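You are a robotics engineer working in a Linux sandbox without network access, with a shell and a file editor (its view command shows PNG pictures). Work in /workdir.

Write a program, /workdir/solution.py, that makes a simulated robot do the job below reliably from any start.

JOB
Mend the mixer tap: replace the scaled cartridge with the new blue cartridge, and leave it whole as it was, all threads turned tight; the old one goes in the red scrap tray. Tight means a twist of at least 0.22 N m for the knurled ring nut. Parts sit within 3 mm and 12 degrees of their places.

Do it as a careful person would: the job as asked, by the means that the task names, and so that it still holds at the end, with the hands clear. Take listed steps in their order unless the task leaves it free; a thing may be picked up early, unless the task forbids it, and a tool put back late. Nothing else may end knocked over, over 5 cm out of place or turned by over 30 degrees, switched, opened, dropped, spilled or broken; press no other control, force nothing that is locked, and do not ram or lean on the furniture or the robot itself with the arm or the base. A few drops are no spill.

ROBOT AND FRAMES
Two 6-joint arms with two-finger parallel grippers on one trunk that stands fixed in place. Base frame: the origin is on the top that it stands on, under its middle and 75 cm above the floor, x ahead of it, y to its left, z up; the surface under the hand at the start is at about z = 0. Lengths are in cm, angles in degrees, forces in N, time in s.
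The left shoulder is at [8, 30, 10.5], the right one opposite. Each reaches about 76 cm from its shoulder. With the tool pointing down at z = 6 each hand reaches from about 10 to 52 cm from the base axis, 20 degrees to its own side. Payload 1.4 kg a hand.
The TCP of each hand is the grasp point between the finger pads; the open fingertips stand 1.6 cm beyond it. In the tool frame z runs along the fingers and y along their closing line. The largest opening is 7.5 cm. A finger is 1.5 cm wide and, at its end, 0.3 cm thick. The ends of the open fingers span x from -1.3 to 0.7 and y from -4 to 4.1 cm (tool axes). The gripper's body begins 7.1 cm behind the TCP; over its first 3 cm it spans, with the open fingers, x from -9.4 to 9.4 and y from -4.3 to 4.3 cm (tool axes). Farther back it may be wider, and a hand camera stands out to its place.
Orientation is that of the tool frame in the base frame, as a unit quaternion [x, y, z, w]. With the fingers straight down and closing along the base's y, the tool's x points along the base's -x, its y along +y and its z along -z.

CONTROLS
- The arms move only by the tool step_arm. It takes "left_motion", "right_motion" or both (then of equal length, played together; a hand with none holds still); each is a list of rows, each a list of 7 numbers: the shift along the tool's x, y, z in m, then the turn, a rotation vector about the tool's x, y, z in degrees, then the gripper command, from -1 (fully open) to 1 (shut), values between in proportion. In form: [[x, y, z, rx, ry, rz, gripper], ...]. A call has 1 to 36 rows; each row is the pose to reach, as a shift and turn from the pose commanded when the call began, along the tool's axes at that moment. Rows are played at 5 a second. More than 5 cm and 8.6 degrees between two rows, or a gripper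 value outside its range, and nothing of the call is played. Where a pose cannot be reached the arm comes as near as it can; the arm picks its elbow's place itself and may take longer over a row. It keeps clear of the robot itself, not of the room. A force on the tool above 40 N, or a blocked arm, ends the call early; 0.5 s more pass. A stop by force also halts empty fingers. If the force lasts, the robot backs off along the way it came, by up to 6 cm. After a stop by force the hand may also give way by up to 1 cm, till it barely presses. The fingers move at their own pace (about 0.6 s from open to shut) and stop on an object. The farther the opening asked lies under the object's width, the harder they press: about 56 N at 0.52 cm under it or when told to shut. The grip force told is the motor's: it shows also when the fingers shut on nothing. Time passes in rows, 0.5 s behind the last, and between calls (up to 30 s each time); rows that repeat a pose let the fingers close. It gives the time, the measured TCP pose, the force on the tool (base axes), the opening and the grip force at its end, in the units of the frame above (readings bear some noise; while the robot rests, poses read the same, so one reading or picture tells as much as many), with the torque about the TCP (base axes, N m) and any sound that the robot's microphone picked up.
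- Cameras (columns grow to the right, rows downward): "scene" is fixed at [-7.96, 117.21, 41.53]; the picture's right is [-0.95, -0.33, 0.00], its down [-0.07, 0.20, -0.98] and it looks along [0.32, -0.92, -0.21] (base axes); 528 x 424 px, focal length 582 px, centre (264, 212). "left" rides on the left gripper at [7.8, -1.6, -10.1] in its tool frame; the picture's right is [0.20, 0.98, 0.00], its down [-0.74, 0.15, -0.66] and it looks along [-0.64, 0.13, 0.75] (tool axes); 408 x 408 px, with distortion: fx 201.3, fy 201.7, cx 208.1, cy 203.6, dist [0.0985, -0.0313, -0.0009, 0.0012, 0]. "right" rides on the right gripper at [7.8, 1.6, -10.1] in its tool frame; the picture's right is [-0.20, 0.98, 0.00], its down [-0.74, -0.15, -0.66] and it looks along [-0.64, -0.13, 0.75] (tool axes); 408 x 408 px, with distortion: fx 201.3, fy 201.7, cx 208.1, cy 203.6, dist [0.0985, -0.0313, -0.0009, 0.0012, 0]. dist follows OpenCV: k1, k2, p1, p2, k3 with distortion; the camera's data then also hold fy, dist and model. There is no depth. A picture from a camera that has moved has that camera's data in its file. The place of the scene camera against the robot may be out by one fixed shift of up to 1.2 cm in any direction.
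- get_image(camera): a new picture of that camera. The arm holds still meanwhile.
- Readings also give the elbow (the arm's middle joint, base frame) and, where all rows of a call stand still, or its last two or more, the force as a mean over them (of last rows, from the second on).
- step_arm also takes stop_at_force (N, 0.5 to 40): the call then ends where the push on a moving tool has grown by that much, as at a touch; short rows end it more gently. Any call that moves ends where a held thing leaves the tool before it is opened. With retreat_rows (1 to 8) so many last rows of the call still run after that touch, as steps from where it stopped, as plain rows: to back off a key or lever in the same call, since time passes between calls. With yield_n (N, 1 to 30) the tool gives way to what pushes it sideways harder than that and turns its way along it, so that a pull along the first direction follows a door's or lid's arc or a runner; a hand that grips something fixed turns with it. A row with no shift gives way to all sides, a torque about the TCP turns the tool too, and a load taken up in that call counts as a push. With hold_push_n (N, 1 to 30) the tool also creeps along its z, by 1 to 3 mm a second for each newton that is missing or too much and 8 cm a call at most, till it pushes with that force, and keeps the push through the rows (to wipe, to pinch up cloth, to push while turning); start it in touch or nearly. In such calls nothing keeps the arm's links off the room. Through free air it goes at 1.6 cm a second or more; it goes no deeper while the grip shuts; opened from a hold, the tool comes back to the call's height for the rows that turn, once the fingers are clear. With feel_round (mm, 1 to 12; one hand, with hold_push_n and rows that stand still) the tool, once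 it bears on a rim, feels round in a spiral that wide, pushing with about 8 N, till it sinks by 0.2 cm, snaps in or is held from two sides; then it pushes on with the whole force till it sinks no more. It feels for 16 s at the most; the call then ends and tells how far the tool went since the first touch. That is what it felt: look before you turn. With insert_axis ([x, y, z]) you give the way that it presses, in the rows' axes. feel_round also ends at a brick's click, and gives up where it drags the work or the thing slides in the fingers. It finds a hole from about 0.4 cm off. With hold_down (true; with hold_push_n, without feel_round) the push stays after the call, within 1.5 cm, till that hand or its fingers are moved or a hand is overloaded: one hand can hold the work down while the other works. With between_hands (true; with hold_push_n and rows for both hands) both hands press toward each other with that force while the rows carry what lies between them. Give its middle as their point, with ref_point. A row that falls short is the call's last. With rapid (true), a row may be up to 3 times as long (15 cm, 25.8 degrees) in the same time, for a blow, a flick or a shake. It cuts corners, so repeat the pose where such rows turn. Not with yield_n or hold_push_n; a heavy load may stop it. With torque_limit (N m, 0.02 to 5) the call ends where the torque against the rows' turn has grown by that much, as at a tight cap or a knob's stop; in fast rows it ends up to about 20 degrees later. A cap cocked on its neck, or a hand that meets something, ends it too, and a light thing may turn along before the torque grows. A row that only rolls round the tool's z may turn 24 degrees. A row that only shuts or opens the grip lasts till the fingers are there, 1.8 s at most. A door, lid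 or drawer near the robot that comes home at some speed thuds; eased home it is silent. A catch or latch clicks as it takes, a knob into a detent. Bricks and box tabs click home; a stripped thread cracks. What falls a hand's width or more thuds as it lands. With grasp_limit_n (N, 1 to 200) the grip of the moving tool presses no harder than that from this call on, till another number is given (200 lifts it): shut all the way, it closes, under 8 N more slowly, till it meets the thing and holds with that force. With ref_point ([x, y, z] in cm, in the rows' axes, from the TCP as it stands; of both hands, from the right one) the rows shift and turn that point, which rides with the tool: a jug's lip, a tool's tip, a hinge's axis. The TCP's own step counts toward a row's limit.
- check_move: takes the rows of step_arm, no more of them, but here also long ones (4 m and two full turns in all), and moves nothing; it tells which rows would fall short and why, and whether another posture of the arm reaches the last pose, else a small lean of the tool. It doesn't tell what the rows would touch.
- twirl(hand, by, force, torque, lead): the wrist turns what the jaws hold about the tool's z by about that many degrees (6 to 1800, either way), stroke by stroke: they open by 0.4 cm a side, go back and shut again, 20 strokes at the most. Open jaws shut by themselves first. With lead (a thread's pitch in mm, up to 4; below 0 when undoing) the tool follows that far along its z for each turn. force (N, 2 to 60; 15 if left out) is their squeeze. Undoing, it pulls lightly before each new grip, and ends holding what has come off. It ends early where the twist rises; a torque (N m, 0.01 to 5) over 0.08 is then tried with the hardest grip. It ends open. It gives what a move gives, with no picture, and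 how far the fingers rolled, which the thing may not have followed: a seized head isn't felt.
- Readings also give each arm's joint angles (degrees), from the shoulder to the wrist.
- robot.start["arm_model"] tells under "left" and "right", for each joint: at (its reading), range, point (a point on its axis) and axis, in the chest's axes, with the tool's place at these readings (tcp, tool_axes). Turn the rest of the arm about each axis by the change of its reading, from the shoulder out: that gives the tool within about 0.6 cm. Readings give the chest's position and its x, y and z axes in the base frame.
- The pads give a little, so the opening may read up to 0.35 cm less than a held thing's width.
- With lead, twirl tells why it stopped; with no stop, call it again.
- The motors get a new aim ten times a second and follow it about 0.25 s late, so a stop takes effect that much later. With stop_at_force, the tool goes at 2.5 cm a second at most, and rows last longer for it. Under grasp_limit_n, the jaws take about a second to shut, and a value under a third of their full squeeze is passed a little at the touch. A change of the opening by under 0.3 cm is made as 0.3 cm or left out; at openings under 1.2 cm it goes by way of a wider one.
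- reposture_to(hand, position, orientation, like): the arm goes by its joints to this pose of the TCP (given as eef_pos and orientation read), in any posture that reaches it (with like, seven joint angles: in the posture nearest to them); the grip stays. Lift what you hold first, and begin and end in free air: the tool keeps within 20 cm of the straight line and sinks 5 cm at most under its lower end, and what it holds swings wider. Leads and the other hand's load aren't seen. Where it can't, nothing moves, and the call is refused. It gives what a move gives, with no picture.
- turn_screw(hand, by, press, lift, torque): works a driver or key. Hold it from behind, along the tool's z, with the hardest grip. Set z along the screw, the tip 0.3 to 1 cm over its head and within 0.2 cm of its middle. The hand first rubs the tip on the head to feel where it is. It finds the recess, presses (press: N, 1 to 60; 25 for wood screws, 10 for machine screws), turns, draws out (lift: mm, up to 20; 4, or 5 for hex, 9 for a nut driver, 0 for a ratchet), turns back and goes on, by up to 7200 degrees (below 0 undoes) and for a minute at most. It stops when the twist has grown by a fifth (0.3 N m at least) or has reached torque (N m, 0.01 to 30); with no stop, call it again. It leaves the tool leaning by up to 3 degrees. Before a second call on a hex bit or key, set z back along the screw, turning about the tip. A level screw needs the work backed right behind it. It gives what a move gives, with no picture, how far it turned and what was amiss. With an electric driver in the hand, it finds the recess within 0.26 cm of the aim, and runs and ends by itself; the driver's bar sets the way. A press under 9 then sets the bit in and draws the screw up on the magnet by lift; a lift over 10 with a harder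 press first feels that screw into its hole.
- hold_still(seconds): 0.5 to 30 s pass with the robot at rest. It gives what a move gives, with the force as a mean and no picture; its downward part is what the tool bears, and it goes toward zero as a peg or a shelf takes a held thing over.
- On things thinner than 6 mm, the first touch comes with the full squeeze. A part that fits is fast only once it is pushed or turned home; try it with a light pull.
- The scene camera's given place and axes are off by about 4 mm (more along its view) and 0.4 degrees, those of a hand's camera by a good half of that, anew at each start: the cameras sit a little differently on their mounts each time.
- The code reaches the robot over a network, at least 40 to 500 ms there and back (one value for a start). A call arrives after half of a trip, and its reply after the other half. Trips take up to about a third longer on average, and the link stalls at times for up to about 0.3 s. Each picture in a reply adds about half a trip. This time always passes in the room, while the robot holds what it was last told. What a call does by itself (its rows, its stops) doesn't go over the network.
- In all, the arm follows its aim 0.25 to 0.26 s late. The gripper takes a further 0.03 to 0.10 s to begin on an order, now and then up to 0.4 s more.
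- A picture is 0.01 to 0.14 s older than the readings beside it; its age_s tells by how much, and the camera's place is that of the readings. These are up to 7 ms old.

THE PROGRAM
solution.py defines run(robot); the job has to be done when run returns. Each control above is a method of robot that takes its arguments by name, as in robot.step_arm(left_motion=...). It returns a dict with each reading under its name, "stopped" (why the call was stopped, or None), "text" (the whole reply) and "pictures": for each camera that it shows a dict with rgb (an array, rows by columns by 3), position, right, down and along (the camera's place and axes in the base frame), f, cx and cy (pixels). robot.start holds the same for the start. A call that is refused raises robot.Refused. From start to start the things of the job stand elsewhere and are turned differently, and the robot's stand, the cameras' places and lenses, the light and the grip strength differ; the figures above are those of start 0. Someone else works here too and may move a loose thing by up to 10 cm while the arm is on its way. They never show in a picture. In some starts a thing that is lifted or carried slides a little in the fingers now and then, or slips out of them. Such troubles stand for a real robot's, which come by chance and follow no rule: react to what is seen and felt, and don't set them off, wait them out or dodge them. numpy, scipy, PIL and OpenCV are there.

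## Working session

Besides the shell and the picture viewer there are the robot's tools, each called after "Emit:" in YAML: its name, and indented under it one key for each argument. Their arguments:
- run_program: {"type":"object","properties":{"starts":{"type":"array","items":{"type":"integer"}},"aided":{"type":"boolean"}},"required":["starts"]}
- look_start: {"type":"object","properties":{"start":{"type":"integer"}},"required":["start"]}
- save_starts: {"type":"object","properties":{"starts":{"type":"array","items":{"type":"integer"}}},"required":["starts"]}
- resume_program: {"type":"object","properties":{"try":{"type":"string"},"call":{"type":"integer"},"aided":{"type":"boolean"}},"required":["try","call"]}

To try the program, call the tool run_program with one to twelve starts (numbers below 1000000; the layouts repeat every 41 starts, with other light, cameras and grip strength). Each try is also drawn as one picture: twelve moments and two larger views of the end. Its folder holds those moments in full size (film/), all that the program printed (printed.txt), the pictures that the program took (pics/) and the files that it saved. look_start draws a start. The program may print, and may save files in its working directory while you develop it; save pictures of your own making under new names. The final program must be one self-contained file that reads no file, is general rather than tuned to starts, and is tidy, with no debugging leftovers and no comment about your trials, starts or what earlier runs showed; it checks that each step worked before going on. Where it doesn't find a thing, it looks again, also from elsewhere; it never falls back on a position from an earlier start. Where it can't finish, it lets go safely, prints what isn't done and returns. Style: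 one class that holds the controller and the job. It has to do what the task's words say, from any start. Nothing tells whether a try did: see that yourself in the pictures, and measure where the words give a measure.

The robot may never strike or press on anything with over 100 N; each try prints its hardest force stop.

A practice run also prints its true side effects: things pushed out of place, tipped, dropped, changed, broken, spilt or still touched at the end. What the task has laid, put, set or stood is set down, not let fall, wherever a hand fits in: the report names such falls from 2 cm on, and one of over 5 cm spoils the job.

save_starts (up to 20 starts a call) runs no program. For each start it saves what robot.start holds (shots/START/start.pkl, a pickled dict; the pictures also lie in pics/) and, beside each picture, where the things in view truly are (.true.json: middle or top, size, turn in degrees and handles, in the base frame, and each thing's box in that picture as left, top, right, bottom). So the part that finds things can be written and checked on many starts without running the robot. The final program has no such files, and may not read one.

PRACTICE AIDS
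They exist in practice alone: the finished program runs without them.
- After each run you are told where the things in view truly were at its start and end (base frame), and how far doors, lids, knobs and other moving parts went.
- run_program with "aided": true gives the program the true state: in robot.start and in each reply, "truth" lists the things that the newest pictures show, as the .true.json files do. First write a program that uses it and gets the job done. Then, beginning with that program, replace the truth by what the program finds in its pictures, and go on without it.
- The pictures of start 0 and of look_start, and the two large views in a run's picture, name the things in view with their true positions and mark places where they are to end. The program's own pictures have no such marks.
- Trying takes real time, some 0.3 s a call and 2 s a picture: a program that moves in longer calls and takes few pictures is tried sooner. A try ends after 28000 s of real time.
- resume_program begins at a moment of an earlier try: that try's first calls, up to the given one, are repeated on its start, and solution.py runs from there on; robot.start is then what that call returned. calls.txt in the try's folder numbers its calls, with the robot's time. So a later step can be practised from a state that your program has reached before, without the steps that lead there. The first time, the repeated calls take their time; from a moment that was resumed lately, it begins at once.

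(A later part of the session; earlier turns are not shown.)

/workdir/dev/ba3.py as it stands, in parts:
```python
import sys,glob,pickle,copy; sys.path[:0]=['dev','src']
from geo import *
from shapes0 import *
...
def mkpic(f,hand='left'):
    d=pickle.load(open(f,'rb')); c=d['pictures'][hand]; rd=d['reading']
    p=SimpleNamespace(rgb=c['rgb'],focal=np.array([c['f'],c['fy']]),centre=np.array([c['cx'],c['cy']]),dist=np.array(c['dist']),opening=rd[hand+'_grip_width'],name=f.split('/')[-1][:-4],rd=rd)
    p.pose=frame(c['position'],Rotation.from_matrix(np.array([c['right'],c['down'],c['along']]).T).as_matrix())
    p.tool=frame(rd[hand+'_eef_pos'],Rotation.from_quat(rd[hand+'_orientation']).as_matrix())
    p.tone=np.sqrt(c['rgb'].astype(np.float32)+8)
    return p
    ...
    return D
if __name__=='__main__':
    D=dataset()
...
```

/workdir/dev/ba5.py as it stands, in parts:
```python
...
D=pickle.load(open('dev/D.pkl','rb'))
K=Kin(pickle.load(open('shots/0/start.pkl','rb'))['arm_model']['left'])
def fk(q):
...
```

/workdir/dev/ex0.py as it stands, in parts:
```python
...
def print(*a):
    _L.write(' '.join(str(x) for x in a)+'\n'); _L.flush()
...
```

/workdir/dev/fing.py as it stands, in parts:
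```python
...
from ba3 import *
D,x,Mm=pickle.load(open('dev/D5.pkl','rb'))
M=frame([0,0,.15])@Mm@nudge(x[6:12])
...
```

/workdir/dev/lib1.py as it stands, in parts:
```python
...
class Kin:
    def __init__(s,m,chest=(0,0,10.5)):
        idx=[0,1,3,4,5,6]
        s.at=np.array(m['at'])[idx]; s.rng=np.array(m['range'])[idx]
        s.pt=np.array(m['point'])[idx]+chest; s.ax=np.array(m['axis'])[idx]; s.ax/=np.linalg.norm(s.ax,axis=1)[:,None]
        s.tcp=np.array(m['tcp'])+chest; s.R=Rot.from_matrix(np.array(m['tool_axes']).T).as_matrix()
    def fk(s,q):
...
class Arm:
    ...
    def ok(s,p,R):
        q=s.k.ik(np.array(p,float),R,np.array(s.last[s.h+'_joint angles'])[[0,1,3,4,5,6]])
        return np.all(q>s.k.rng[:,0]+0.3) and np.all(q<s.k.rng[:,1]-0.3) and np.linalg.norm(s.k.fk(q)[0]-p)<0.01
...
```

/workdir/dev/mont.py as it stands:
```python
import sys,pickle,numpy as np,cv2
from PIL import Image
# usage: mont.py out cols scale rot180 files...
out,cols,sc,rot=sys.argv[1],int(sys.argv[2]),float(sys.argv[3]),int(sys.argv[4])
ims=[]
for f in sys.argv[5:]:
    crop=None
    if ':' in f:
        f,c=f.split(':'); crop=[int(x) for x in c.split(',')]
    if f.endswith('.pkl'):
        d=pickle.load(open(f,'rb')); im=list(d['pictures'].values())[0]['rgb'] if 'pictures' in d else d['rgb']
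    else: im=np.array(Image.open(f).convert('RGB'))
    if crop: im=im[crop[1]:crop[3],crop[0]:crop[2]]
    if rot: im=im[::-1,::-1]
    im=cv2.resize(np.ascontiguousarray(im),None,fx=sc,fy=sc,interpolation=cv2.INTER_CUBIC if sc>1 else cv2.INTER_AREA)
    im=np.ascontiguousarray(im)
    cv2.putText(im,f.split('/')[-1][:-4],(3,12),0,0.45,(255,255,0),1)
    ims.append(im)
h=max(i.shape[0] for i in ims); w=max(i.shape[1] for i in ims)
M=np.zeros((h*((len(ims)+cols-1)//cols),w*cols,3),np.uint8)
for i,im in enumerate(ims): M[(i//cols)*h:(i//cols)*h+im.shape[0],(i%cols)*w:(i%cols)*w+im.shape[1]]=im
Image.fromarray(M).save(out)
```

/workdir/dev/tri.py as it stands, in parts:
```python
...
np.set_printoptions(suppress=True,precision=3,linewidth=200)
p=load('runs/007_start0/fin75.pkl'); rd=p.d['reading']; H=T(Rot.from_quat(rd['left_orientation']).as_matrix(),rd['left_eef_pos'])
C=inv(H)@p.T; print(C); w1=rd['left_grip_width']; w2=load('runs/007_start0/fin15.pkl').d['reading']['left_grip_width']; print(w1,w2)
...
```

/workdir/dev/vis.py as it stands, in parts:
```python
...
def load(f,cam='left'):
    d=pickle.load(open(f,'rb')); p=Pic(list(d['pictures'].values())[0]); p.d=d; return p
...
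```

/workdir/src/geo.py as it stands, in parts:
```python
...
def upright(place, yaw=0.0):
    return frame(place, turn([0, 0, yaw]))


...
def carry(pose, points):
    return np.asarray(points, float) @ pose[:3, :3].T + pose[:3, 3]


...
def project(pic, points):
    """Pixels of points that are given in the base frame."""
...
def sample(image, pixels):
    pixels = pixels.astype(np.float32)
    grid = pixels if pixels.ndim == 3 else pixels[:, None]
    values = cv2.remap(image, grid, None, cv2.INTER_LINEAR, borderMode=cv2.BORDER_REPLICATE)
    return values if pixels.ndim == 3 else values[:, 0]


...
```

```bash
cd /workdir && cat > dev/tints.py <<'P'
import sys,json; sys.path[:0]=['dev','src']
from ba3 import *
for n in range(20):
  d=pickle.load(open(f'shots/{n}/start.pkl','rb'))
  for h in('left','right'):
    pickle.dump(dict(pictures=d['pictures'],reading=d),open('/tmp/t.pkl','wb')); p=mkpic('/tmp/t.pkl',h)
    T={t['name']:t for t in (lambda x:x['things'] if isinstance(x,dict) else x)(json.load(open(f'shots/{n}/pics/000_{h}.true.json'))) if 'centre' in t}
    im=cv2.GaussianBlur(p.rgb.astype(np.float32),(0,0),1.0)
    g=np.log(im[345:400,130:290].mean((0,1))+2); L=np.log(im+2)-g
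    out=f'{n}{h[0]} grey {np.exp(g).round()} '
    f=lambda c:np.median(np.c_[c[:,0]-c[:,2],c[:,0]-c[:,1],c.mean(1)],0)
    for k,(hx,z) in {'mixer tap':(6,1.1),'spare parts board':(8,1.1),'red scrap tray':(5,.4),'blue cartridge':(.3,4)}.items():
        if k in T:
            G=np.array([[a,b,z] for a in np.linspace(-hx,hx,12) for b in np.linspace(-hx,hx,12)])
            px=project(p,carry(upright([*T[k]['centre'][:2],0],T[k]['yaw']),G)); ok=(px>3).all(1)&(px<[404,160]).all(1)
            if ok.sum()>12: out+=f' {k[-5:]} {f(sample(L,px[ok]))}'
    c=L[:160].reshape(-1,3); c=c[np.abs(c[:,0]-c[:,2])<.28]
    print(out,'table',f(c))
P
python3 dev/tints.py; python3 dev/mont.py dev/a.png 4 7 1 runs/008_start0/blue0.pkl:165,120,235,200 runs/008_start0/blue1.pkl:175,115,245,195 runs/008_start0/blue2.pkl:175,115,245,195  runs/008_start0/blue3.pkl:175,115,245,195 runs/008_start0/blue4.pkl:175,125,245,205 runs/008_start0/blue5.pkl:175,135,245,215 runs/008_start0/blue6.pkl:175,135,245,215 runs/008_start0/empty0.pkl:175,100,245,180
```

```text
0l grey [40. 41. 43.]  r tap [-0.36 -0.25  0.51] board [0.46 0.17 0.98] ridge [-0.9  -0.4   0.59] table [0.11 0.03 1.2 ]
0r grey [43. 49. 53.]  table [0.14 0.04 1.01]
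1l grey [38. 39. 38.]  r tap [-0.39 -0.25  0.87] board [0.44 0.17 1.21] ridge [-0.01  0.03  1.  ] table [0.1  0.02 1.23]
1r grey [39. 40. 40.]   tray [1.24 1.06 0.45] table [0.12 0.03 1.15]
2l grey [38. 39. 39.]  r tap [-0.38 -0.25  1.07] board [0.43 0.16 1.32] ridge [-1.04 -0.5   0.7 ] table [0.1  0.03 1.47]
2r grey [62. 60. 58.]  table [0.1  0.02 1.06]
3l grey [38. 39. 36.]  board [0.44 0.18 1.01] ridge [-1.05 -0.49  0.89] table [0.08 0.04 1.5 ]
3r grey [52. 52. 52.]   tray [1.23 1.05 0.3 ] table [0.11 0.02 0.98]
4l grey [44. 41. 41.]  board [0.44 0.16 1.09] ridge [-1.03 -0.5   0.55] table [0.08 0.01 1.39]
4r grey [49. 50. 53.]  table [0.12 0.03 1.13]
5l grey [48. 45. 43.]  board [0.43 0.16 1.  ] ridge [-0.07 -0.01  1.12] table [0.08 0.02 1.36]
5r grey [54. 52. 51.]  table [0.1  0.02 0.98]
6l grey [47. 47. 46.]  r tap [-0.38 -0.24  0.64] board [0.43 0.15 1.06] ridge [-0.6  -0.25  0.85] table [0.1  0.02 1.13]
6r grey [49. 57. 63.]  table [0.14 0.04 1.05]
7l grey [36. 36. 35.]  r tap [-0.39 -0.26  0.58] board [0.45 0.16 1.08] ridge [-0.99 -0.46  0.37] table [0.11 0.02 1.15]
7r grey [43. 42. 43.]  table [0.11 0.02 1.12]
8l grey [35. 37. 36.]  board [0.47 0.18 1.09] ridge [-1.13 -0.57  0.4 ] table [0.09 0.03 1.52]
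8r grey [51. 51. 48.]   tray [1.19 1.01 0.25] table [0.1  0.02 1.1 ]
9l grey [29. 29. 30.]  board [0.48 0.18 1.14] ridge [-1.02 -0.5   0.36] table [0.11 0.03 1.55]
9r grey [41. 42. 43.]   tray [1.   0.88 0.4 ] table [0.12 0.03 1.2 ]
10l grey [38. 38. 38.]  r tap [-0.38 -0.25  0.57] board [0.46 0.17 1.03] ridge [-1.01 -0.48  0.43] table [0.11 0.02 1.18]
10r grey [43. 44. 46.]  table [0.12 0.03 1.03]
11l grey [33. 35. 38.]  r tap [-0.35 -0.24  0.55] board [0.46 0.17 1.05] ridge [-0.93 -0.43  0.31] table [0.12 0.03 1.14]
11r grey [39. 44. 48.]  table [0.15 0.04 1.08]
12l grey [42. 40. 37.]  r tap [-0.38 -0.25  0.68] board [0.44 0.16 1.07] ridge [-1.03 -0.49  0.57] table [0.09 0.01 1.19]
12r grey [44. 43. 42.]  table [0.1  0.02 1.22]
13l grey [42. 42. 42.]  board [0.45 0.17 0.97] ridge [-1.07 -0.53  0.45] table [0.1  0.02 1.22]
13r grey [47. 48. 49.]   tray [1.17 1.   0.39] table [0.12 0.02 1.06]
14l grey [37. 38. 36.]  board [0.46 0.2  1.04] ridge [-1.21 -0.6   0.65] table [0.08 0.04 1.55]
14r grey [60. 58. 58.]   tray [1.14 0.98 0.45] table [0.11 0.02 1.05]
15l grey [35. 41. 40.]  board [0.46 0.22 0.96] ridge [-1.2  -0.58  0.67] table [0.1  0.08 1.54]
15r grey [48. 52. 54.]   tray [1.01 0.89 0.47] table [0.13 0.04 1.09]
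16l grey [44. 44. 42.]  board [0.46 0.17 0.94] ridge [-1.11 -0.54  0.56] table [0.08 0.02 1.52]
16r grey [60. 60. 57.]  table [0.11 0.02 1.1 ]
17l grey [33. 34. 33.]  board [0.44 0.17 1.17] ridge [-0.97 -0.46  0.67] table [0.09 0.03 1.48]
17r grey [53. 53. 53.]  table [0.11 0.02 1.02]
18l grey [38. 40. 42.]  board [0.45 0.17 1.06] ridge [0.03 0.01 1.31] table [0.11 0.03 1.54]
18r grey [47. 54. 58.]   tray [1.16 1.   0.35] table [0.14 0.04 1.14]
19l grey [42. 43. 43.]  board [0.46 0.17 1.08] ridge [-1.07 -0.53  0.53] table [0.1  0.03 1.28]
19r grey [49. 50. 50.]  table [0.12 0.03 1.09]
```

View /workdir/dev/a.png

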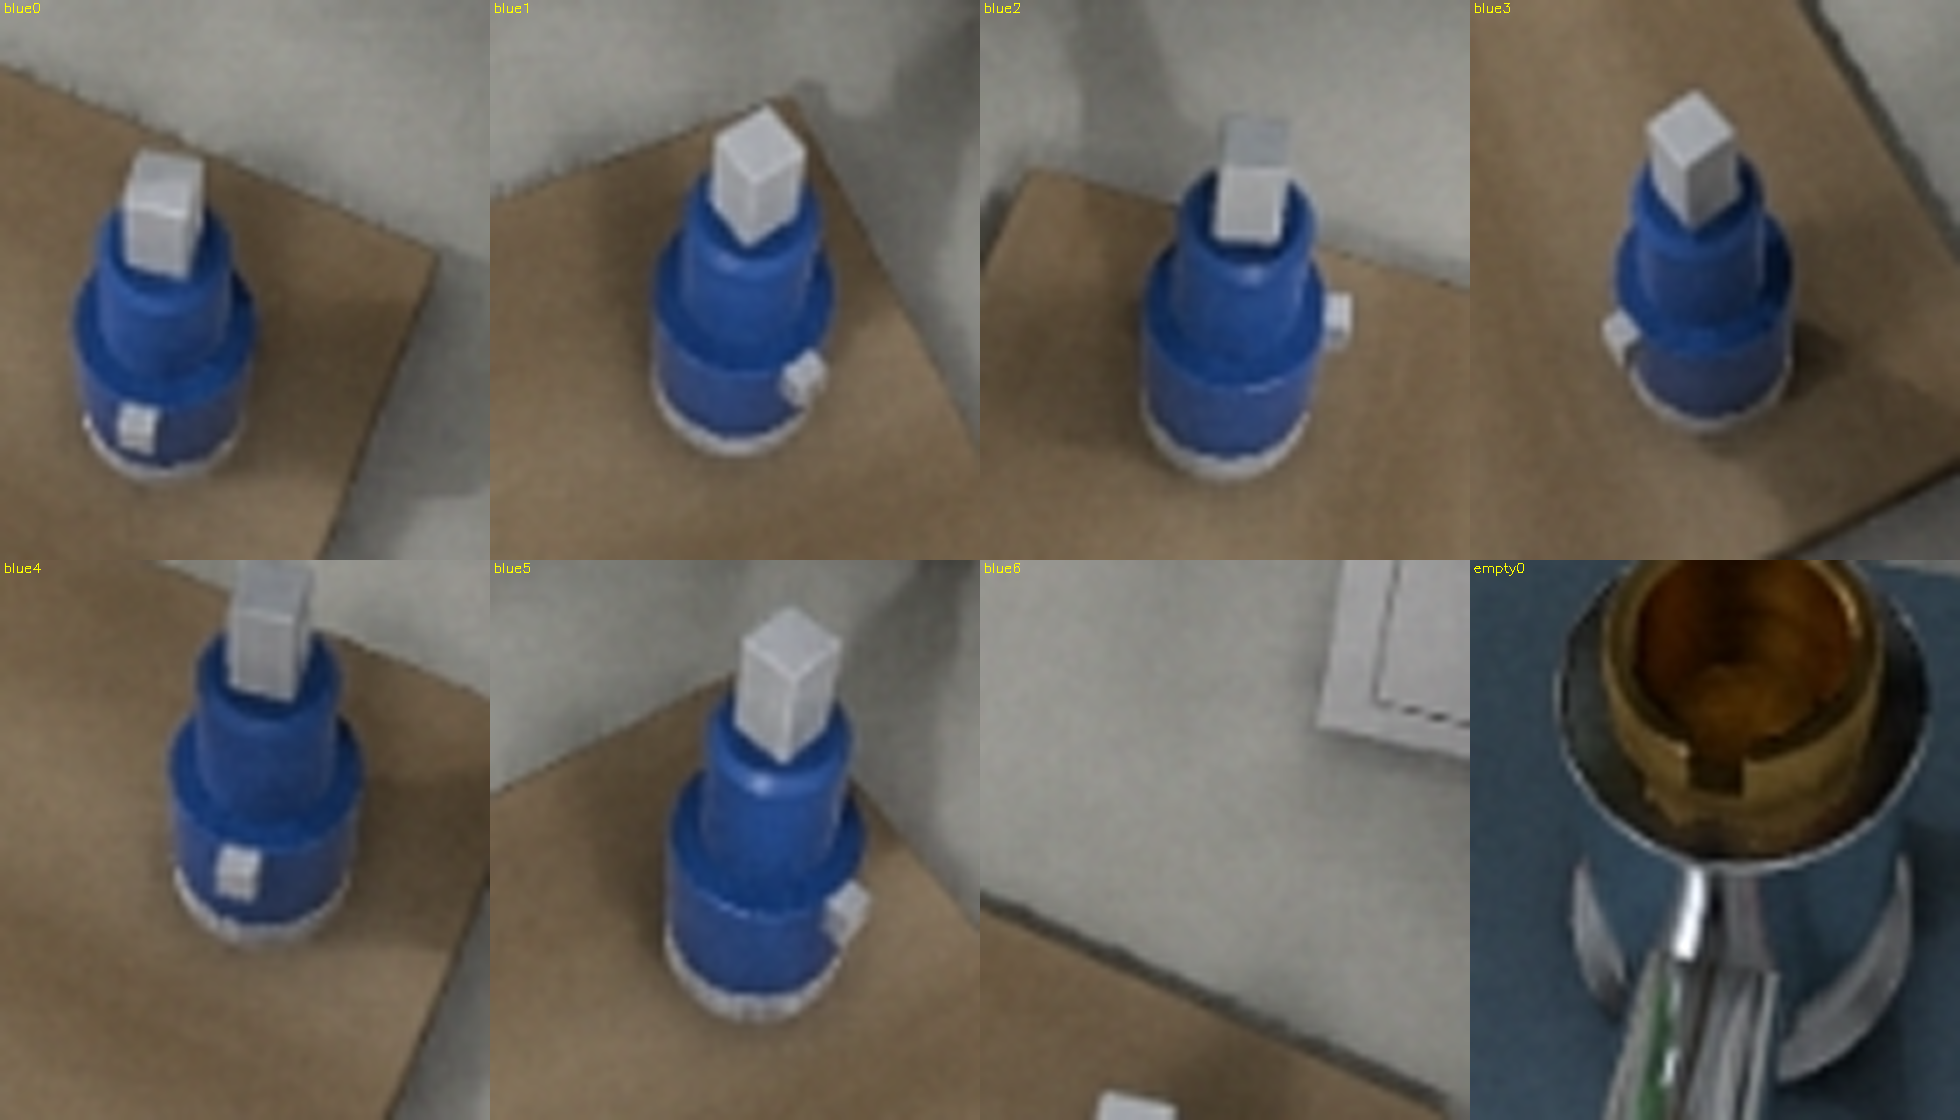

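```bash
cd /workdir && cp src/geo.py dev/geo_old.py && sed -i 's/from geo import/from geo_old import/' dev/ba3.py && cat > src/geo.py <<'P'
"""Replaces the cartridge of a mixer tap.

Lengths are in cm and angles in degrees. Poses are 4 x 4 frames. A part's frame has its origin in the
middle of its underside and z up along its axis; the spout, the lever's handle and the key lie toward -y.
"""
from types import SimpleNamespace

import cv2
import numpy as np
from scipy.optimize import least_squares
from scipy.spatial.transform import Rotation


def square(half, height):
    corners = [(-half, -half, height), (half, -half, height), (half, half, height), (-half, half, height)]
    return list(zip(corners, corners[1:] + corners[:1]))


# Edges that show in a picture: rings (radius, height, rounding), walls (radius, low, high), lines and slabs.
# Solids that hide what lies behind them: tubes (inner, outer, low, high) and boxes (x, y and z ranges).
CARTRIDGE = dict(
    rings=[(1.24, 0.05, 0), (1.25, 3.07, 0), (0.81, 5.38, 0.15)],
    walls=[(1.25, 0.4, 3.1), (0.81, 3.1, 5.3)],
    lines=square(0.41, 6.82) + square(0.41, 5.4) + [(a, (*a[:2], 6.82)) for a, _ in square(0.41, 5.4)],
    tubes=[(0, 1.25, 0, 3.07), (0, 0.8, 0, 5.38)],
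    boxes=[(-0.41, 0.41, -0.41, 0.41, 5, 6.82), (-0.2, 0.2, -1.55, 0, 2.4, 2.9)])
KEY = [((-0.2, -1.55, 2.4), (0.2, -1.55, 2.4)), ((-0.2, -1.25, 2.9), (0.2, -1.25, 2.9))] + [
    edge for x in (-0.2, 0.2) for edge in (((x, -1.55, 2.4), (x, -1.55, 2.9)), ((x, -1.25, 2.9), (x, -1.55, 2.9)))]
SHAPES = {
    'tap': dict(
        slabs=[(-8.5, 8.5, -10, 7, 0.15, 1.1)],
        rings=[(2.71, 1.63, 0), (2.25, 8.55, 0), (1.59, 9.7, 0), (1.26, 9.72, 0), (1.65, 8.55, 0)],
        walls=[(1.65, 8.5, 9.7)],
        tubes=[(0, 2.2, 0, 8.5), (1.3, 1.6, 8.4, 9.7)], boxes=[(-1.2, 1.2, -10.7, -2.3, 3, 7.2)]),
    'old cartridge': CARTRIDGE,
    'new cartridge': dict(CARTRIDGE, lines=CARTRIDGE['lines'] + KEY),
    'nut': dict(
        rings=[(2.0, 0.1, 0), (2.0, 1.3, 0), (0.97, 1.4, 0)], walls=[(2.0, 0, 1.35)],
        tubes=[(1.65, 1.97, 0, 1.3), (0.97, 1.97, 1.0, 1.33)]),
    'dome': dict(
        rings=[(2.31, 1.65, 0), (2.31, 2.12, 0.6), (0.93, 2.28, 0)], walls=[(2.29, 0.2, 1.6)],
        tubes=[(2.0, 2.27, 0, 1.6), (0.97, 2.0, 1.5, 2.0), (0.97, 1.7, 1.9, 2.2), (2.0, 2.42, -0.1, 0.25)]),
    'collar': dict(
        rings=[(1.34, 0.08, 0), (1.35, 0.89, 0), (0.93, 0.87, 0)], walls=[(1.34, 0, 0.9)],
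        tubes=[(0.95, 1.32, 0, 0.87)]),
    'lever': dict(
        rings=[(1.91, 0.14, 0), (1.59, 2.38, 0)], walls=[(1.9, 0, 1.6)],
        lines=[((x, -1.9, 2.17), (x, -7.1, 2.17)) for x in (-1.0, 1.0)] + [((-0.7, -7.52, 2.14), (0.7, -7.52, 2.14))],
        tubes=[(0, 1.88, 0, 1.6), (0, 1.59, 0, 2.38)], boxes=[(-1, 1, -7.5, 0, 1.7, 2.14)]),
    'board': dict(slabs=[(-11, 11, -12, 12, 0.1, 1.1)]),
    'tray': dict(lines=square(7.5, 2.2)),
    'fingers': dict(lines=[
        ((x0, side * (3.75 + y0), z0), (x1, side * (3.75 + y1), z1)) for side in (-1, 1)
        for x0, y0, z0, x1, y1, z1 in ((0.47, 0.03, 1.56, -0.77, -0.03, 1.34), (-0.77, -0.03, 1.34, -5.36, 0.26, -3.6),
                                       (0.56, 0.32, 1.26, 0.54, 0.77, -1.2), (0.54, 0.77, -1.2, 0.53, 1.79, -3.59))]),
}

# Flat things by their size and by their tint: ranges of log(red / blue) and log(red / green).
SLABS = {'tap': ((17, 17), (-0.7, -0.18), (-0.45, -0.12)),
         'board': ((22, 24), (0.28, 0.75), (0.06, 0.35)),
         'tray': ((15, 15), (0.6, 3.0), (0.55, 3.0))}

DOWN = np.diag([-1.0, 1.0, -1.0])
UP = np.array([0.0, 0.0, 1.0])


def turn(vector):
    """Rotation matrix of a rotation vector."""
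    return cv2.Rodrigues(np.radians(np.asarray(vector, float)))[0]


def frame(place=(0, 0, 0), axes=np.eye(3)):
    result = np.eye(4)
    result[:3, :3], result[:3, 3] = axes, place
    return result


def upright(place, yaw=0.0):
    return frame(place, turn(UP * yaw))


def raised(pose, height, yaw=0.0):
    """The pose moved along and turned about its own z."""
    return pose @ upright(UP * height, yaw)


def nudge(step):
    """Frame of a shift and a rotation vector."""
    return frame(step[:3], turn(step[3:]))


def step_of(move):
    return np.r_[move[:3, 3], Rotation.from_matrix(move[:3, :3]).as_rotvec(degrees=True)]


def inv(pose):
    return frame(-pose[:3, :3].T @ pose[:3, 3], pose[:3, :3].T)


def carry(pose, points):
    return np.asarray(points, float) @ pose[:3, :3].T + pose[:3, 3]


def yaw_of(pose):
    return np.degrees(np.arctan2(pose[1, 0] - pose[0, 1], pose[0, 0] + pose[1, 1]))


def tilt_of(pose):
    return np.degrees(np.arccos(np.clip(pose[2, 2], -1, 1)))


def bearing_of(vector):
    return np.degrees(np.arctan2(vector[1], vector[0]))


def wrap(angle):
    return (angle + 180.0) % 360.0 - 180.0


def norm(vector):
    return float(np.linalg.norm(vector))


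def forward(model, joints):
    """The tool's pose at these joint angles, and its Jacobian."""
    axes, shift, lines = np.eye(3), np.zeros(3), []
    for axis, point, angle in zip(model.axis, model.point, joints - model.at):
        at = axes @ point + shift
        lines.append((axes @ axis, at))
        axes = axes @ turn(axis * angle)
        shift = at - axes @ point
    pose = frame(shift, axes) @ model.tool
    spins, points = np.moveaxis(np.array(lines), 1, 0)
    return pose, np.vstack([np.cross(spins, pose[:3, 3] - points).T, spins.T])


def solve(model, pose):
    """Joint angles that give this pose of the tool, or None."""
    joints = model.at.copy()
    bearing = bearing_of(pose[:3, 3] - model.point[0])
    joints[0] += bearing * model.axis[0, 2]
    joints[5] += wrap(yaw_of(pose[:3, :3] @ DOWN) - bearing) * model.axis[5, 2]
    for _ in range(25):
        now, jacobian = forward(model, joints)
        error = np.r_[pose[:3, 3] - now[:3, 3], cv2.Rodrigues(pose[:3, :3] @ now[:3, :3].T)[0].ravel()]
        if np.abs(error).max() < 3e-4:
            return joints
        change = np.degrees(np.linalg.solve(jacobian.T @ jacobian + 1e-6 * np.eye(6), jacobian.T @ error))
        joints += change * min(1.0, 25 / np.abs(change).max())
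    return None


def project(pic, points):
    """Pixels of points that are given in the base frame."""
    local = carry(inv(pic.pose), points)
    depth = np.maximum(local[..., 2], 0.5)
    x, y = local[..., 0] / depth, local[..., 1] / depth
    spread = np.minimum(x * x + y * y, 2.2)
    k1, k2, p1, p2, k3 = pic.dist
    gain = 1 + spread * (k1 + spread * (k2 + spread * k3))
    return np.stack([x * gain + 2 * p1 * x * y + p2 * (spread + 2 * x * x),
                     y * gain + 2 * p2 * x * y + p1 * (spread + 2 * y * y)], -1) * pic.focal + pic.centre


def sample(image, pixels):
    grid = np.float32(pixels if pixels.ndim == 3 else pixels[:, None])
    values = cv2.remap(image, grid, None, cv2.INTER_LINEAR, borderMode=cv2.BORDER_REPLICATE)
    return values if pixels.ndim == 3 else values[:, 0]


def tint(pic, points):
    """Log of red over blue and of red over green at these points; the gripper's body gives the grey."""
    grey = pic.rgb[-63:-8, 130:290].mean((0, 1))
    colour = np.log((sample(cv2.GaussianBlur(pic.rgb, (0, 0), 1.0), project(pic, points)) + 2) / (grey + 2))
    return colour[..., 0] - colour[..., 2], colour[..., 0] - colour[..., 1]


def outline(shape, eye):
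    """Points on a shape's edges as they are seen from eye, and the tangents there."""
    found = []
    bearing, distance = np.arctan2(eye[1], eye[0]), np.hypot(eye[0], eye[1])
    for radius, height, rounding in shape.get('rings', ()):
        theta = np.linspace(0, 2 * np.pi, int(16 + 18 * radius), endpoint=False)
        radial = np.c_[np.cos(theta), np.sin(theta), 0 * theta]
        points, keep = radial * (radius - rounding) + UP * (height - rounding), theta >= 0
        if rounding:
            across, above = ((eye - points) * radial).sum(1), eye[2] - points[:, 2]
            slope = np.arctan2(above, across) - np.arccos(rounding / np.hypot(above, across))
            points = points + rounding * (radial * np.cos(slope)[:, None] + UP * np.sin(slope)[:, None])
            keep = slope > 0
        found.append((points[keep], np.cross(UP, radial)[keep]))
    for radius, low, high in shape.get('walls', ()):
        heights = np.arange(low + 0.15, high - 0.1, 0.2)[:, None]
        for side in (-1, 1) if distance > radius else ():
            theta = bearing + side * np.arccos(radius / distance)
            found.append((radius * np.array([np.cos(theta), np.sin(theta), 0]) + UP * heights, UP + 0 * heights))
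    lines = list(shape.get('lines', ()))
    for x0, x1, y0, y1, low, high in shape.get('slabs', ()):
        corners = np.array([[x0, y0], [x1, y0], [x1, y1], [x0, y1]])
        for a, b in zip(corners, np.roll(corners, -1, 0)):
            height = low if (eye[:2] - a) @ [b[1] - a[1], a[0] - b[0]] > 0 else high
            lines.append(((*a, height), (*b, height)))
    for a, b in np.array(lines, float):
        length = norm(b - a)
        share = np.linspace(0, 1, int(min(length / 0.2, 8 + 2 * length)) + 3)[1:-1, None]
        found.append((a + share * (b - a), (b - a) / length + 0 * share))
    return [np.concatenate(column) for column in zip(*found)]


def inside(shape, points, margin):
    """Which points lie in the shape's solids, grown by margin."""
    x, y, z = np.moveaxis(points, -1, 0)
    radius, hit = np.hypot(x, y), np.zeros(x.shape, bool)
    for inner, outer, low, high in shape.get('tubes', ()):
        hit |= ((radius > inner - margin) | (inner == 0)) & (radius < outer + margin) & (z > low - margin) & (z < high + margin)
    for x0, x1, y0, y1, low, high in shape.get('boxes', ()):
        hit |= (x > x0 - margin) & (x < x1 + margin) & (y > y0 - margin) & (y < y1 + margin) & (z > low - margin) & (z < high + margin)
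    return hit


def in_gripper(points, opening, margin):
    """Which points, given in the tool's frame, lie in a finger or in the gripper's body, grown by margin."""
    x, y, z = np.moveaxis(points, -1, 0)
    back, out = 1.56 - z, np.abs(y) - opening / 2
    finger = ((back > -margin) & (out > -margin) & (out < 0.3 + margin + 0.2 * back + 0.25 * np.maximum(back - 2.7, 0))
              & (x < 0.55 + margin) & (x > -0.6 - margin - 0.95 * np.minimum(back, 6)))
    return finger & (back < 9) | (z < -5.5) & (x < 1.2) & (x > -9.4) & (np.abs(y) < 8)


def visible(pic, points, own=(), others=()):
    """Which points are in the picture and hidden neither by the gripper nor by a (name, pose) pair."""
    toward = pic.pose[:3, 3] - points
    distance = np.linalg.norm(toward, axis=1)[:, None]
    toward = toward / distance
    pixels = project(pic, points)
    clear = (pixels > 4).all(1) & (pixels < np.array(pic.rgb.shape[1::-1]) - 5).all(1)
    near = pic.pose[:3, 3] - np.minimum(np.arange(6, 17, 0.25), distance)[..., None] * toward[:, None]
    clear &= ~in_gripper(carry(inv(pic.tool), near), pic.opening, 0.12).any(1)
    if own or others:
        rays = points[:, None] + np.r_[np.arange(0.1, 3, 0.1), np.arange(3, 22, 0.35)][:, None] * toward[:, None]
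        for group, margin in ((own, -0.03), (others, 0.15)):
            for name, pose in group:
                clear &= ~inside(SHAPES[name], carry(inv(pose), rays), margin).any(1)
    return clear


def seen_edges(pic, stack, pose, others=()):
    """Visible edge points and their tangents, in the pose's frame, of shapes stacked as {name: height}."""
    own = [(name, raised(pose, height)) for name, height in stack.items()]
    found = []
    for (name, at), height in zip(own, stack.values()):
        points, tangents = outline(SHAPES[name], carry(inv(at), pic.pose[:3, 3]))
        keep = visible(pic, carry(at, points), own, others) | (name == 'fingers')
        found.append((points[keep] + UP * height, tangents[keep]))
    return [np.concatenate(column) for column in zip(*found)]


def pixels_and_normals(pic, pose, points, tangents):
    pixels = project(pic, carry(pose, points))
    along = project(pic, carry(pose, points + 0.01 * tangents)) - pixels
    return pixels, along @ [[0, 1], [-1, 0]] / (np.linalg.norm(along, axis=1)[:, None] + 1e-9)


def nearest_edges(pic, pixels, normals, reach):
    """How far along each normal the likeliest edge lies, and how clear it is, from 0 to 1."""
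    offsets = np.arange(-2 * np.ceil(reach) - 4, 2 * np.ceil(reach) + 5) / 2
    across, along = pixels[:, None] + offsets[:, None] * normals[:, None], (normals @ [[0, 1], [-1, 0]])[:, None]
    colour = sum(sample(pic.rgb, across + k * along) for k in (-1.2, 0, 1.2)) / 3
    slope = np.linalg.norm(colour[:, 3:] - colour[:, :-3], axis=2)
    before, peak, after = slope[:, :-2], slope[:, 1:-1], slope[:, 2:]
    offsets = (offsets[4:-1] + offsets[1:-4]) / 2
    strength = peak / (3 * np.sqrt((colour[:, 4:-1] + colour[:, 1:-4]).mean(2) / 2 + 8))
    clarity = np.where((peak >= before) & (peak > after), strength ** 2 / (strength ** 2 + 0.25), 0)
    best = np.arange(len(pixels)), (clarity * np.sqrt(strength) * np.exp(-0.5 * (offsets / (0.6 * reach)) ** 2)).argmax(1)
    refined = offsets + np.clip(0.25 * (before - after) / np.minimum(before - 2 * peak + after, -1e-4), -0.5, 0.5)
    return refined[best], clarity[best]


def edge_maps(rgb):
    """How clear an edge each pixel has across each of eight directions."""
    tone = cv2.GaussianBlur(np.sqrt(rgb + 8), (0, 0), 0.8)
    dx, dy = cv2.Sobel(tone, -1, 1, 0) / 8, cv2.Sobel(tone, -1, 0, 1) / 8
    xx, xy, yy = (dx * dx).sum(2), (dx * dy).sum(2), (dy * dy).sum(2)
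    maps = []
    for theta in np.arange(8) * np.pi / 8:
        power = np.float32(xx * np.cos(theta) ** 2 + xy * np.sin(2 * theta) + yy * np.sin(theta) ** 2)
        clarity = power ** 2 / (xx + yy + 0.12) ** 2
        maps.append(clarity - 0.7 * cv2.blur(clarity, (9, 9)))
    return np.array(maps)


def best_shift(pic, pixels, normals, reach):
    """The shift of an outline, up to reach pixels, that lays it best on the picture's edges, and its score."""
    steps = np.arange(-reach, reach + 1)
    kinds = np.round(np.arctan2(normals[:, 1], normals[:, 0]) * 8 / np.pi).astype(int) % 8
    columns, rows = (np.clip(np.round(pixels[:, k, None]).astype(int) + steps, 0, pic.rgb.shape[1 - k] - 1) for k in (0, 1))
    scores = pic.edges[kinds[:, None, None], rows[:, :, None], columns[:, None, :]].mean(0)
    scores *= 1 - 0.1 * (steps[:, None] ** 2 + steps ** 2) / (reach + 1) ** 2
    row, column = np.unravel_index(scores.argmax(), scores.shape)
    return np.array([steps[column], steps[row]]), float(scores.max())


def match(pic, stack, guess, spread, pivot=0.0, others=(), search=0, reaches=(3, 2, 1.5, 1.5)):
    """Fits the pose of a stack of shapes to a picture, starting from a guess with the given spread.

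    Gives the pose, the share of its edges that the picture bears out, and the fit's information matrix.
    """
    centre, prior = frame(UP * pivot), np.diag(np.asarray(spread, float) ** -2)
    state, pose = np.zeros(6), guess
    for stage, reach in enumerate((1.5,) * bool(search) + tuple(reaches)):
        points, tangents = seen_edges(pic, stack, pose, others)
        if len(points) < 12:
            return SimpleNamespace(pose=guess, support=0.0, count=0, information=prior)
        pixels, normals = pixels_and_normals(pic, pose, points, tangents)
        if search and not stage:
            gaps, clarity = normals @ best_shift(pic, pixels, normals, search)[0], np.ones(len(points))
        else:
            gaps, clarity = nearest_edges(pic, pixels, normals, reach)
        moved = [project(pic, carry(pose @ centre @ nudge(step), points - UP * pivot)) for step in 0.01 * np.eye(6)]
        slopes = np.array([((there - pixels) * normals).sum(1) for there in moved]).T / 0.01
        noise, change = max(0.3, reach / 5), np.zeros(6)
        for softness in (8, 4, 2, 1.5, 1.5, 1.5):
            weights = clarity / (1 + ((gaps - slopes @ change) / (noise * softness)) ** 2) ** 2 / (6 * noise ** 2)
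            if search and not stage:
                weights = clarity
            information = slopes.T * weights @ slopes + prior
            change = np.linalg.solve(information, slopes.T * weights @ gaps - prior @ state)
        state += change
        pose = guess @ centre @ nudge(state) @ inv(centre)
    borne_out = (np.abs(gaps - slopes @ change) < 0.75) & (clarity > 0.3)
    return SimpleNamespace(pose=pose, support=float(borne_out.mean()), count=len(points), information=information)


def find_slab(pic, name, others=()):
    """Looks for a flat thing by its tint and size. Gives its middle as a pose, and a score up to 1."""
    size, warm_range, red_range = SLABS[name]
    cell = 0.75
    grid = np.stack(np.meshgrid(np.arange(0, 60, cell), np.arange(-55, 72, cell), [1.1], indexing='ij'), -1)[:, :, 0]
    warm, red = tint(pic, grid)
    like = (warm > warm_range[0]) & (warm < warm_range[1]) & (red > red_range[0]) & (red < red_range[1])
    known = visible(pic, grid.reshape(-1, 3), others=others).reshape(like.shape)
    votes = np.float32(np.where(like, 1, -1) * known)
    offsets = np.stack(np.meshgrid(*[np.arange(-26, 27) * cell] * 2, indexing='ij'), -1)
    best = (-1.0, None)
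    for yaw in range(-180, 0, 3):
        beyond = (np.abs(offsets @ turn(UP * yaw)[:2, :2]) - np.array(size) / 2).max(-1)
        inner, band = beyond < 0, (beyond >= 0) & (beyond < 2)
        scores = cv2.filter2D(votes, -1, np.float32(inner / inner.sum() - band / band.sum()), borderType=cv2.BORDER_CONSTANT) / 2
        if scores.max() > best[0]:
            best = float(scores.max()), upright(grid.reshape(-1, 3)[scores.argmax()] * [1, 1, 0], yaw)
    return best[1], best[0]
P
cat > dev/t1.py <<'P'
import sys,pickle,glob,time; sys.path[:0]=['dev','src']
from geo import *
np.set_printoptions(suppress=True,precision=2,linewidth=200)
D,X,Mm=pickle.load(open('dev/D5.pkl','rb'))
m=pickle.load(open('shots/0/start.pkl','rb'))['arm_model']['left']; J=[0,1,3,4,5,6]
ax=np.array(m['axis'])[J]; ax/=np.linalg.norm(ax,axis=1)[:,None]
model=SimpleNamespace(at=np.array(m['at'])[J],range=np.array(m['range'])[J],axis=ax,point=np.array(m['point'])[J]+[0,0,10.5],tool=frame(np.array(m['tcp'])+[0,0,10.5],Rotation.from_matrix(np.array(m['tool_axes']).T).as_matrix()))
def load(f,hand='left'):
    d=pickle.load(open(f,'rb')); c=d['pictures'][hand]; rd=d['reading']
    p=SimpleNamespace(rgb=np.float32(c['rgb']),focal=np.array([c['f'],c['fy']]),centre=np.array([c['cx'],c['cy']]),dist=np.array(c['dist']),opening=rd[hand+'_grip_width'],name=f.split('/')[-1][:-4],d=d)
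    cam=frame(c['position'],Rotation.from_matrix(np.array([c['right'],c['down'],c['along']]).T).as_matrix())
    p.tool=forward(model,solve(model,cam@inv(Mm))+X[:6])[0]; p.pose=p.tool@Mm@nudge(X[6:12]); p.edges=edge_maps(p.rgb)
    return p
TAP=upright([X[12],X[13],0],X[14])
def draw(pic,stack,pose,c=0,h=50,sc=4,others=(),text=''):
    pt,tn=seen_edges(pic,stack,pose,others); px,n=pixels_and_normals(pic,pose,pt,tn); e,wt=nearest_edges(pic,px,n,1.5) if len(pt) else ([],[])
    im=(255*(pic.rgb/255.)**.7).astype(np.uint8)
    c=np.clip(np.round(project(pic,carry(pose,[[0,0,c]]))[0]).astype(int),h,408-h)
    im=cv2.resize(im[c[1]-h:c[1]+h,c[0]-h:c[0]+h],None,fx=sc,fy=sc,interpolation=cv2.INTER_CUBIC)
    for u,w,e in zip(px,wt,e): cv2.circle(im,tuple((((u-c+h+.5)*sc-.5)).round().astype(int)),1,(0,255,0) if w>0.3 and abs(e)<0.75 else (255,0,255),-1)
    im=np.ascontiguousarray(im[::-1,::-1]); cv2.putText(im,pic.name+' '+text,(3,12),0,0.45,(255,255,0),1); return im
def sheet(ims,cols,out='dev/a.png'):
    ims=ims+[ims[0]*0]*(-len(ims)%cols); cv2.imwrite(out,np.vstack([np.hstack(ims[i:i+cols]) for i in range(0,len(ims),cols)])[...,::-1])
if __name__=='__main__':
    print(model.at,model.axis,model.range)
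    ims=[]
    for f in sorted(glob.glob('runs/008_start0/blue[0-5].pkl')):
        p=load(f); t=time.time(); r=match(p,{'new cartridge':0},upright([35.7,37.0,1.1],-90),[1,1,.2,.3,.3,5],3,search=15)
        print(p.name,r.pose[:3,3],yaw_of(r.pose),r.support,r.count,time.time()-t); ims.append(draw(p,{'new cartridge':0},r.pose,3,30,6))
    for f,n,xy,y in [('005_start0/lev_put','lever',(28.7,51.4),-90),('005_start0/col_put','collar',(33.4,46),0),('005_start0/dom_put','dome',(24.5,43.9),0),('008_start0/old_put','old cartridge',(41.4,27.1),-88)]:
        p=load('runs/'+f+'.pkl'); r=match(p,{n:0},upright([xy[0]-1.1,xy[1],1.1*(n[0]!='o')],y),[1,1,.2,.3,.3,5],1,search=15)
        print(p.name,r.pose[:3,3],yaw_of(r.pose),r.support,r.count); ims.append(draw(p,{n:0},r.pose,1.5,45,4))
    for f,n,h,az in [('005_start0/lev_up2','lever',1.6,90),('005_start0/col_up2','collar',1.8,90),('005_start0/dom_up2','dome',1.9,90),('008_start0/nut_up2','nut',1.9,90),('008_start0/old_up2','old cartridge',5.3,90)]:
        p=load('runs/'+f+'.pkl'); g=p.tool@inv(upright([0,0,h],az)@frame(axes=DOWN)); r=match(p,{n:0},g,[.05,.3,.3,3,1,3],h-.8,search=10)
        print(p.name,step_of(inv(g)@r.pose),r.support,r.count,np.sqrt(np.diag(np.linalg.inv(r.information)))); ims.append(draw(p,{n:0},r.pose,h-.8,45,4))
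    sheet(ims,5)
    for f in ['004_start0/tap00','004_start0/tap07','004_start0/tap13','007_start0/fin75','008_start0/blue3']:
        p=load('runs/'+f+'.pkl')
        for n in SLABS:
            t=time.time(); P,s=find_slab(p,n); print(f,n,P[:2,3],yaw_of(P),round(s,2),round(time.time()-t,2))
P
python3 dev/t1.py
```

```text
[ 0.29 24.44 76.99 78.16 89.48  0.69] [[ 0.    0.   -1.  ]
 [ 0.    1.    0.  ]
 [ 0.    1.    0.  ]
 [ 0.    1.    0.  ]
 [ 1.   -0.    0.01]
 [-0.01  0.01  1.  ]] [[-148.  173.]
 [ -88.  118.]
 [   2.  175.]
 [ -88.   88.]
 [   2.  178.]
 [-118.  118.]]
blue0 [35.37 37.41  0.98] -88.6216479379703 0.8522727272727273 176 0.014517068862915039
blue1 [35.37 37.22  1.04] -91.15429142197813 0.8497109826589595 173 0.014165639877319336
blue2 [35.27 37.29  0.96] -89.16337355863999 0.8248587570621468 177 0.013906717300415039
blue3 [35.3  37.59  0.95] -89.26860737208744 0.8520710059171598 169 0.013838768005371094
blue4 [35.37 37.28  0.99] -88.80995962695378 0.8295454545454546 176 0.013861894607543945
blue5 [35.37 37.19  1.04] -86.45634123934445 0.875 168 0.013648748397827148
lev_put [26.76 51.74  1.22] -89.14744290773622 0.8050847457627118 118
col_put [31.53 46.39  1.1 ] 3.7496061371451935e-05 0.9803921568627451 102
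dom_put [22.79 44.08  0.84] 0.0033654679250439217 0.8235294117647058 136
old_put [40.14 27.55 -0.03] -88.36358738123893 0.8125 160
lev_up2 [-0.03 -0.38 -0.2   2.51 -0.53  0.11] 0.7264150943396226 106 [0.02 0.01 0.02 0.56 0.59 0.19]
col_up2 [-0.01 -0.48 -0.08  0.25 -0.15 -0.  ] 0.8255813953488372 86 [0.02 0.05 0.08 1.14 0.83 3.  ]
dom_up2 [-0.05 -0.42 -0.   -1.06  0.4  -0.  ] 0.6160714285714286 112 [0.02 0.05 0.06 0.83 0.7  3.  ]
nut_up2 [-0.    0.44  0.1  -1.18 -0.31  0.  ] 0.9278350515463918 97 [0.01 0.04 0.06 0.63 0.65 3.  ]
old_up2 [-0.01 -0.06  0.01  0.92 -0.13 -0.68] 0.8211382113821138 123 [0.02 0.07 0.09 0.59 0.21 1.45]
004_start0/tap00 tap [30.  15.5] -156.0 0.44 0.11
004_start0/tap00 board [30.75 46.25] -9.0 0.52 0.09
004_start0/tap00 tray [50.25 40.25] -90.0 0.22 0.09
004_start0/tap07 tap [55.5 -1. ] -111.0 0.22 0.1
004_start0/tap07 board [ 46.5  -34.75] -165.0 0.18 0.1
004_start0/tap07 tray [29.25 -8.5 ] -168.0 0.8 0.1
004_start0/tap13 tap [29.25 15.5 ] -153.0 0.48 0.1
004_start0/tap13 board [30.   46.25] -102.0 0.45 0.1
004_start0/tap13 tray [26.25 48.5 ] -144.0 0.22 0.09
007_start0/fin75 tap [29.25 14.75] -150.0 0.57 0.09
007_start0/fin75 board [ 47.25 -31.  ] -153.0 0.17 0.09
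007_start0/fin75 tray [30.  -8.5] -168.0 0.73 0.09
008_start0/blue3 tap [39.75 63.5 ] -174.0 0.17 0.09
008_start0/blue3 board [30. 47.] -105.00000000000001 0.5 0.09
008_start0/blue3 tray [38.25 62.75] -177.0 0.17 0.1
```

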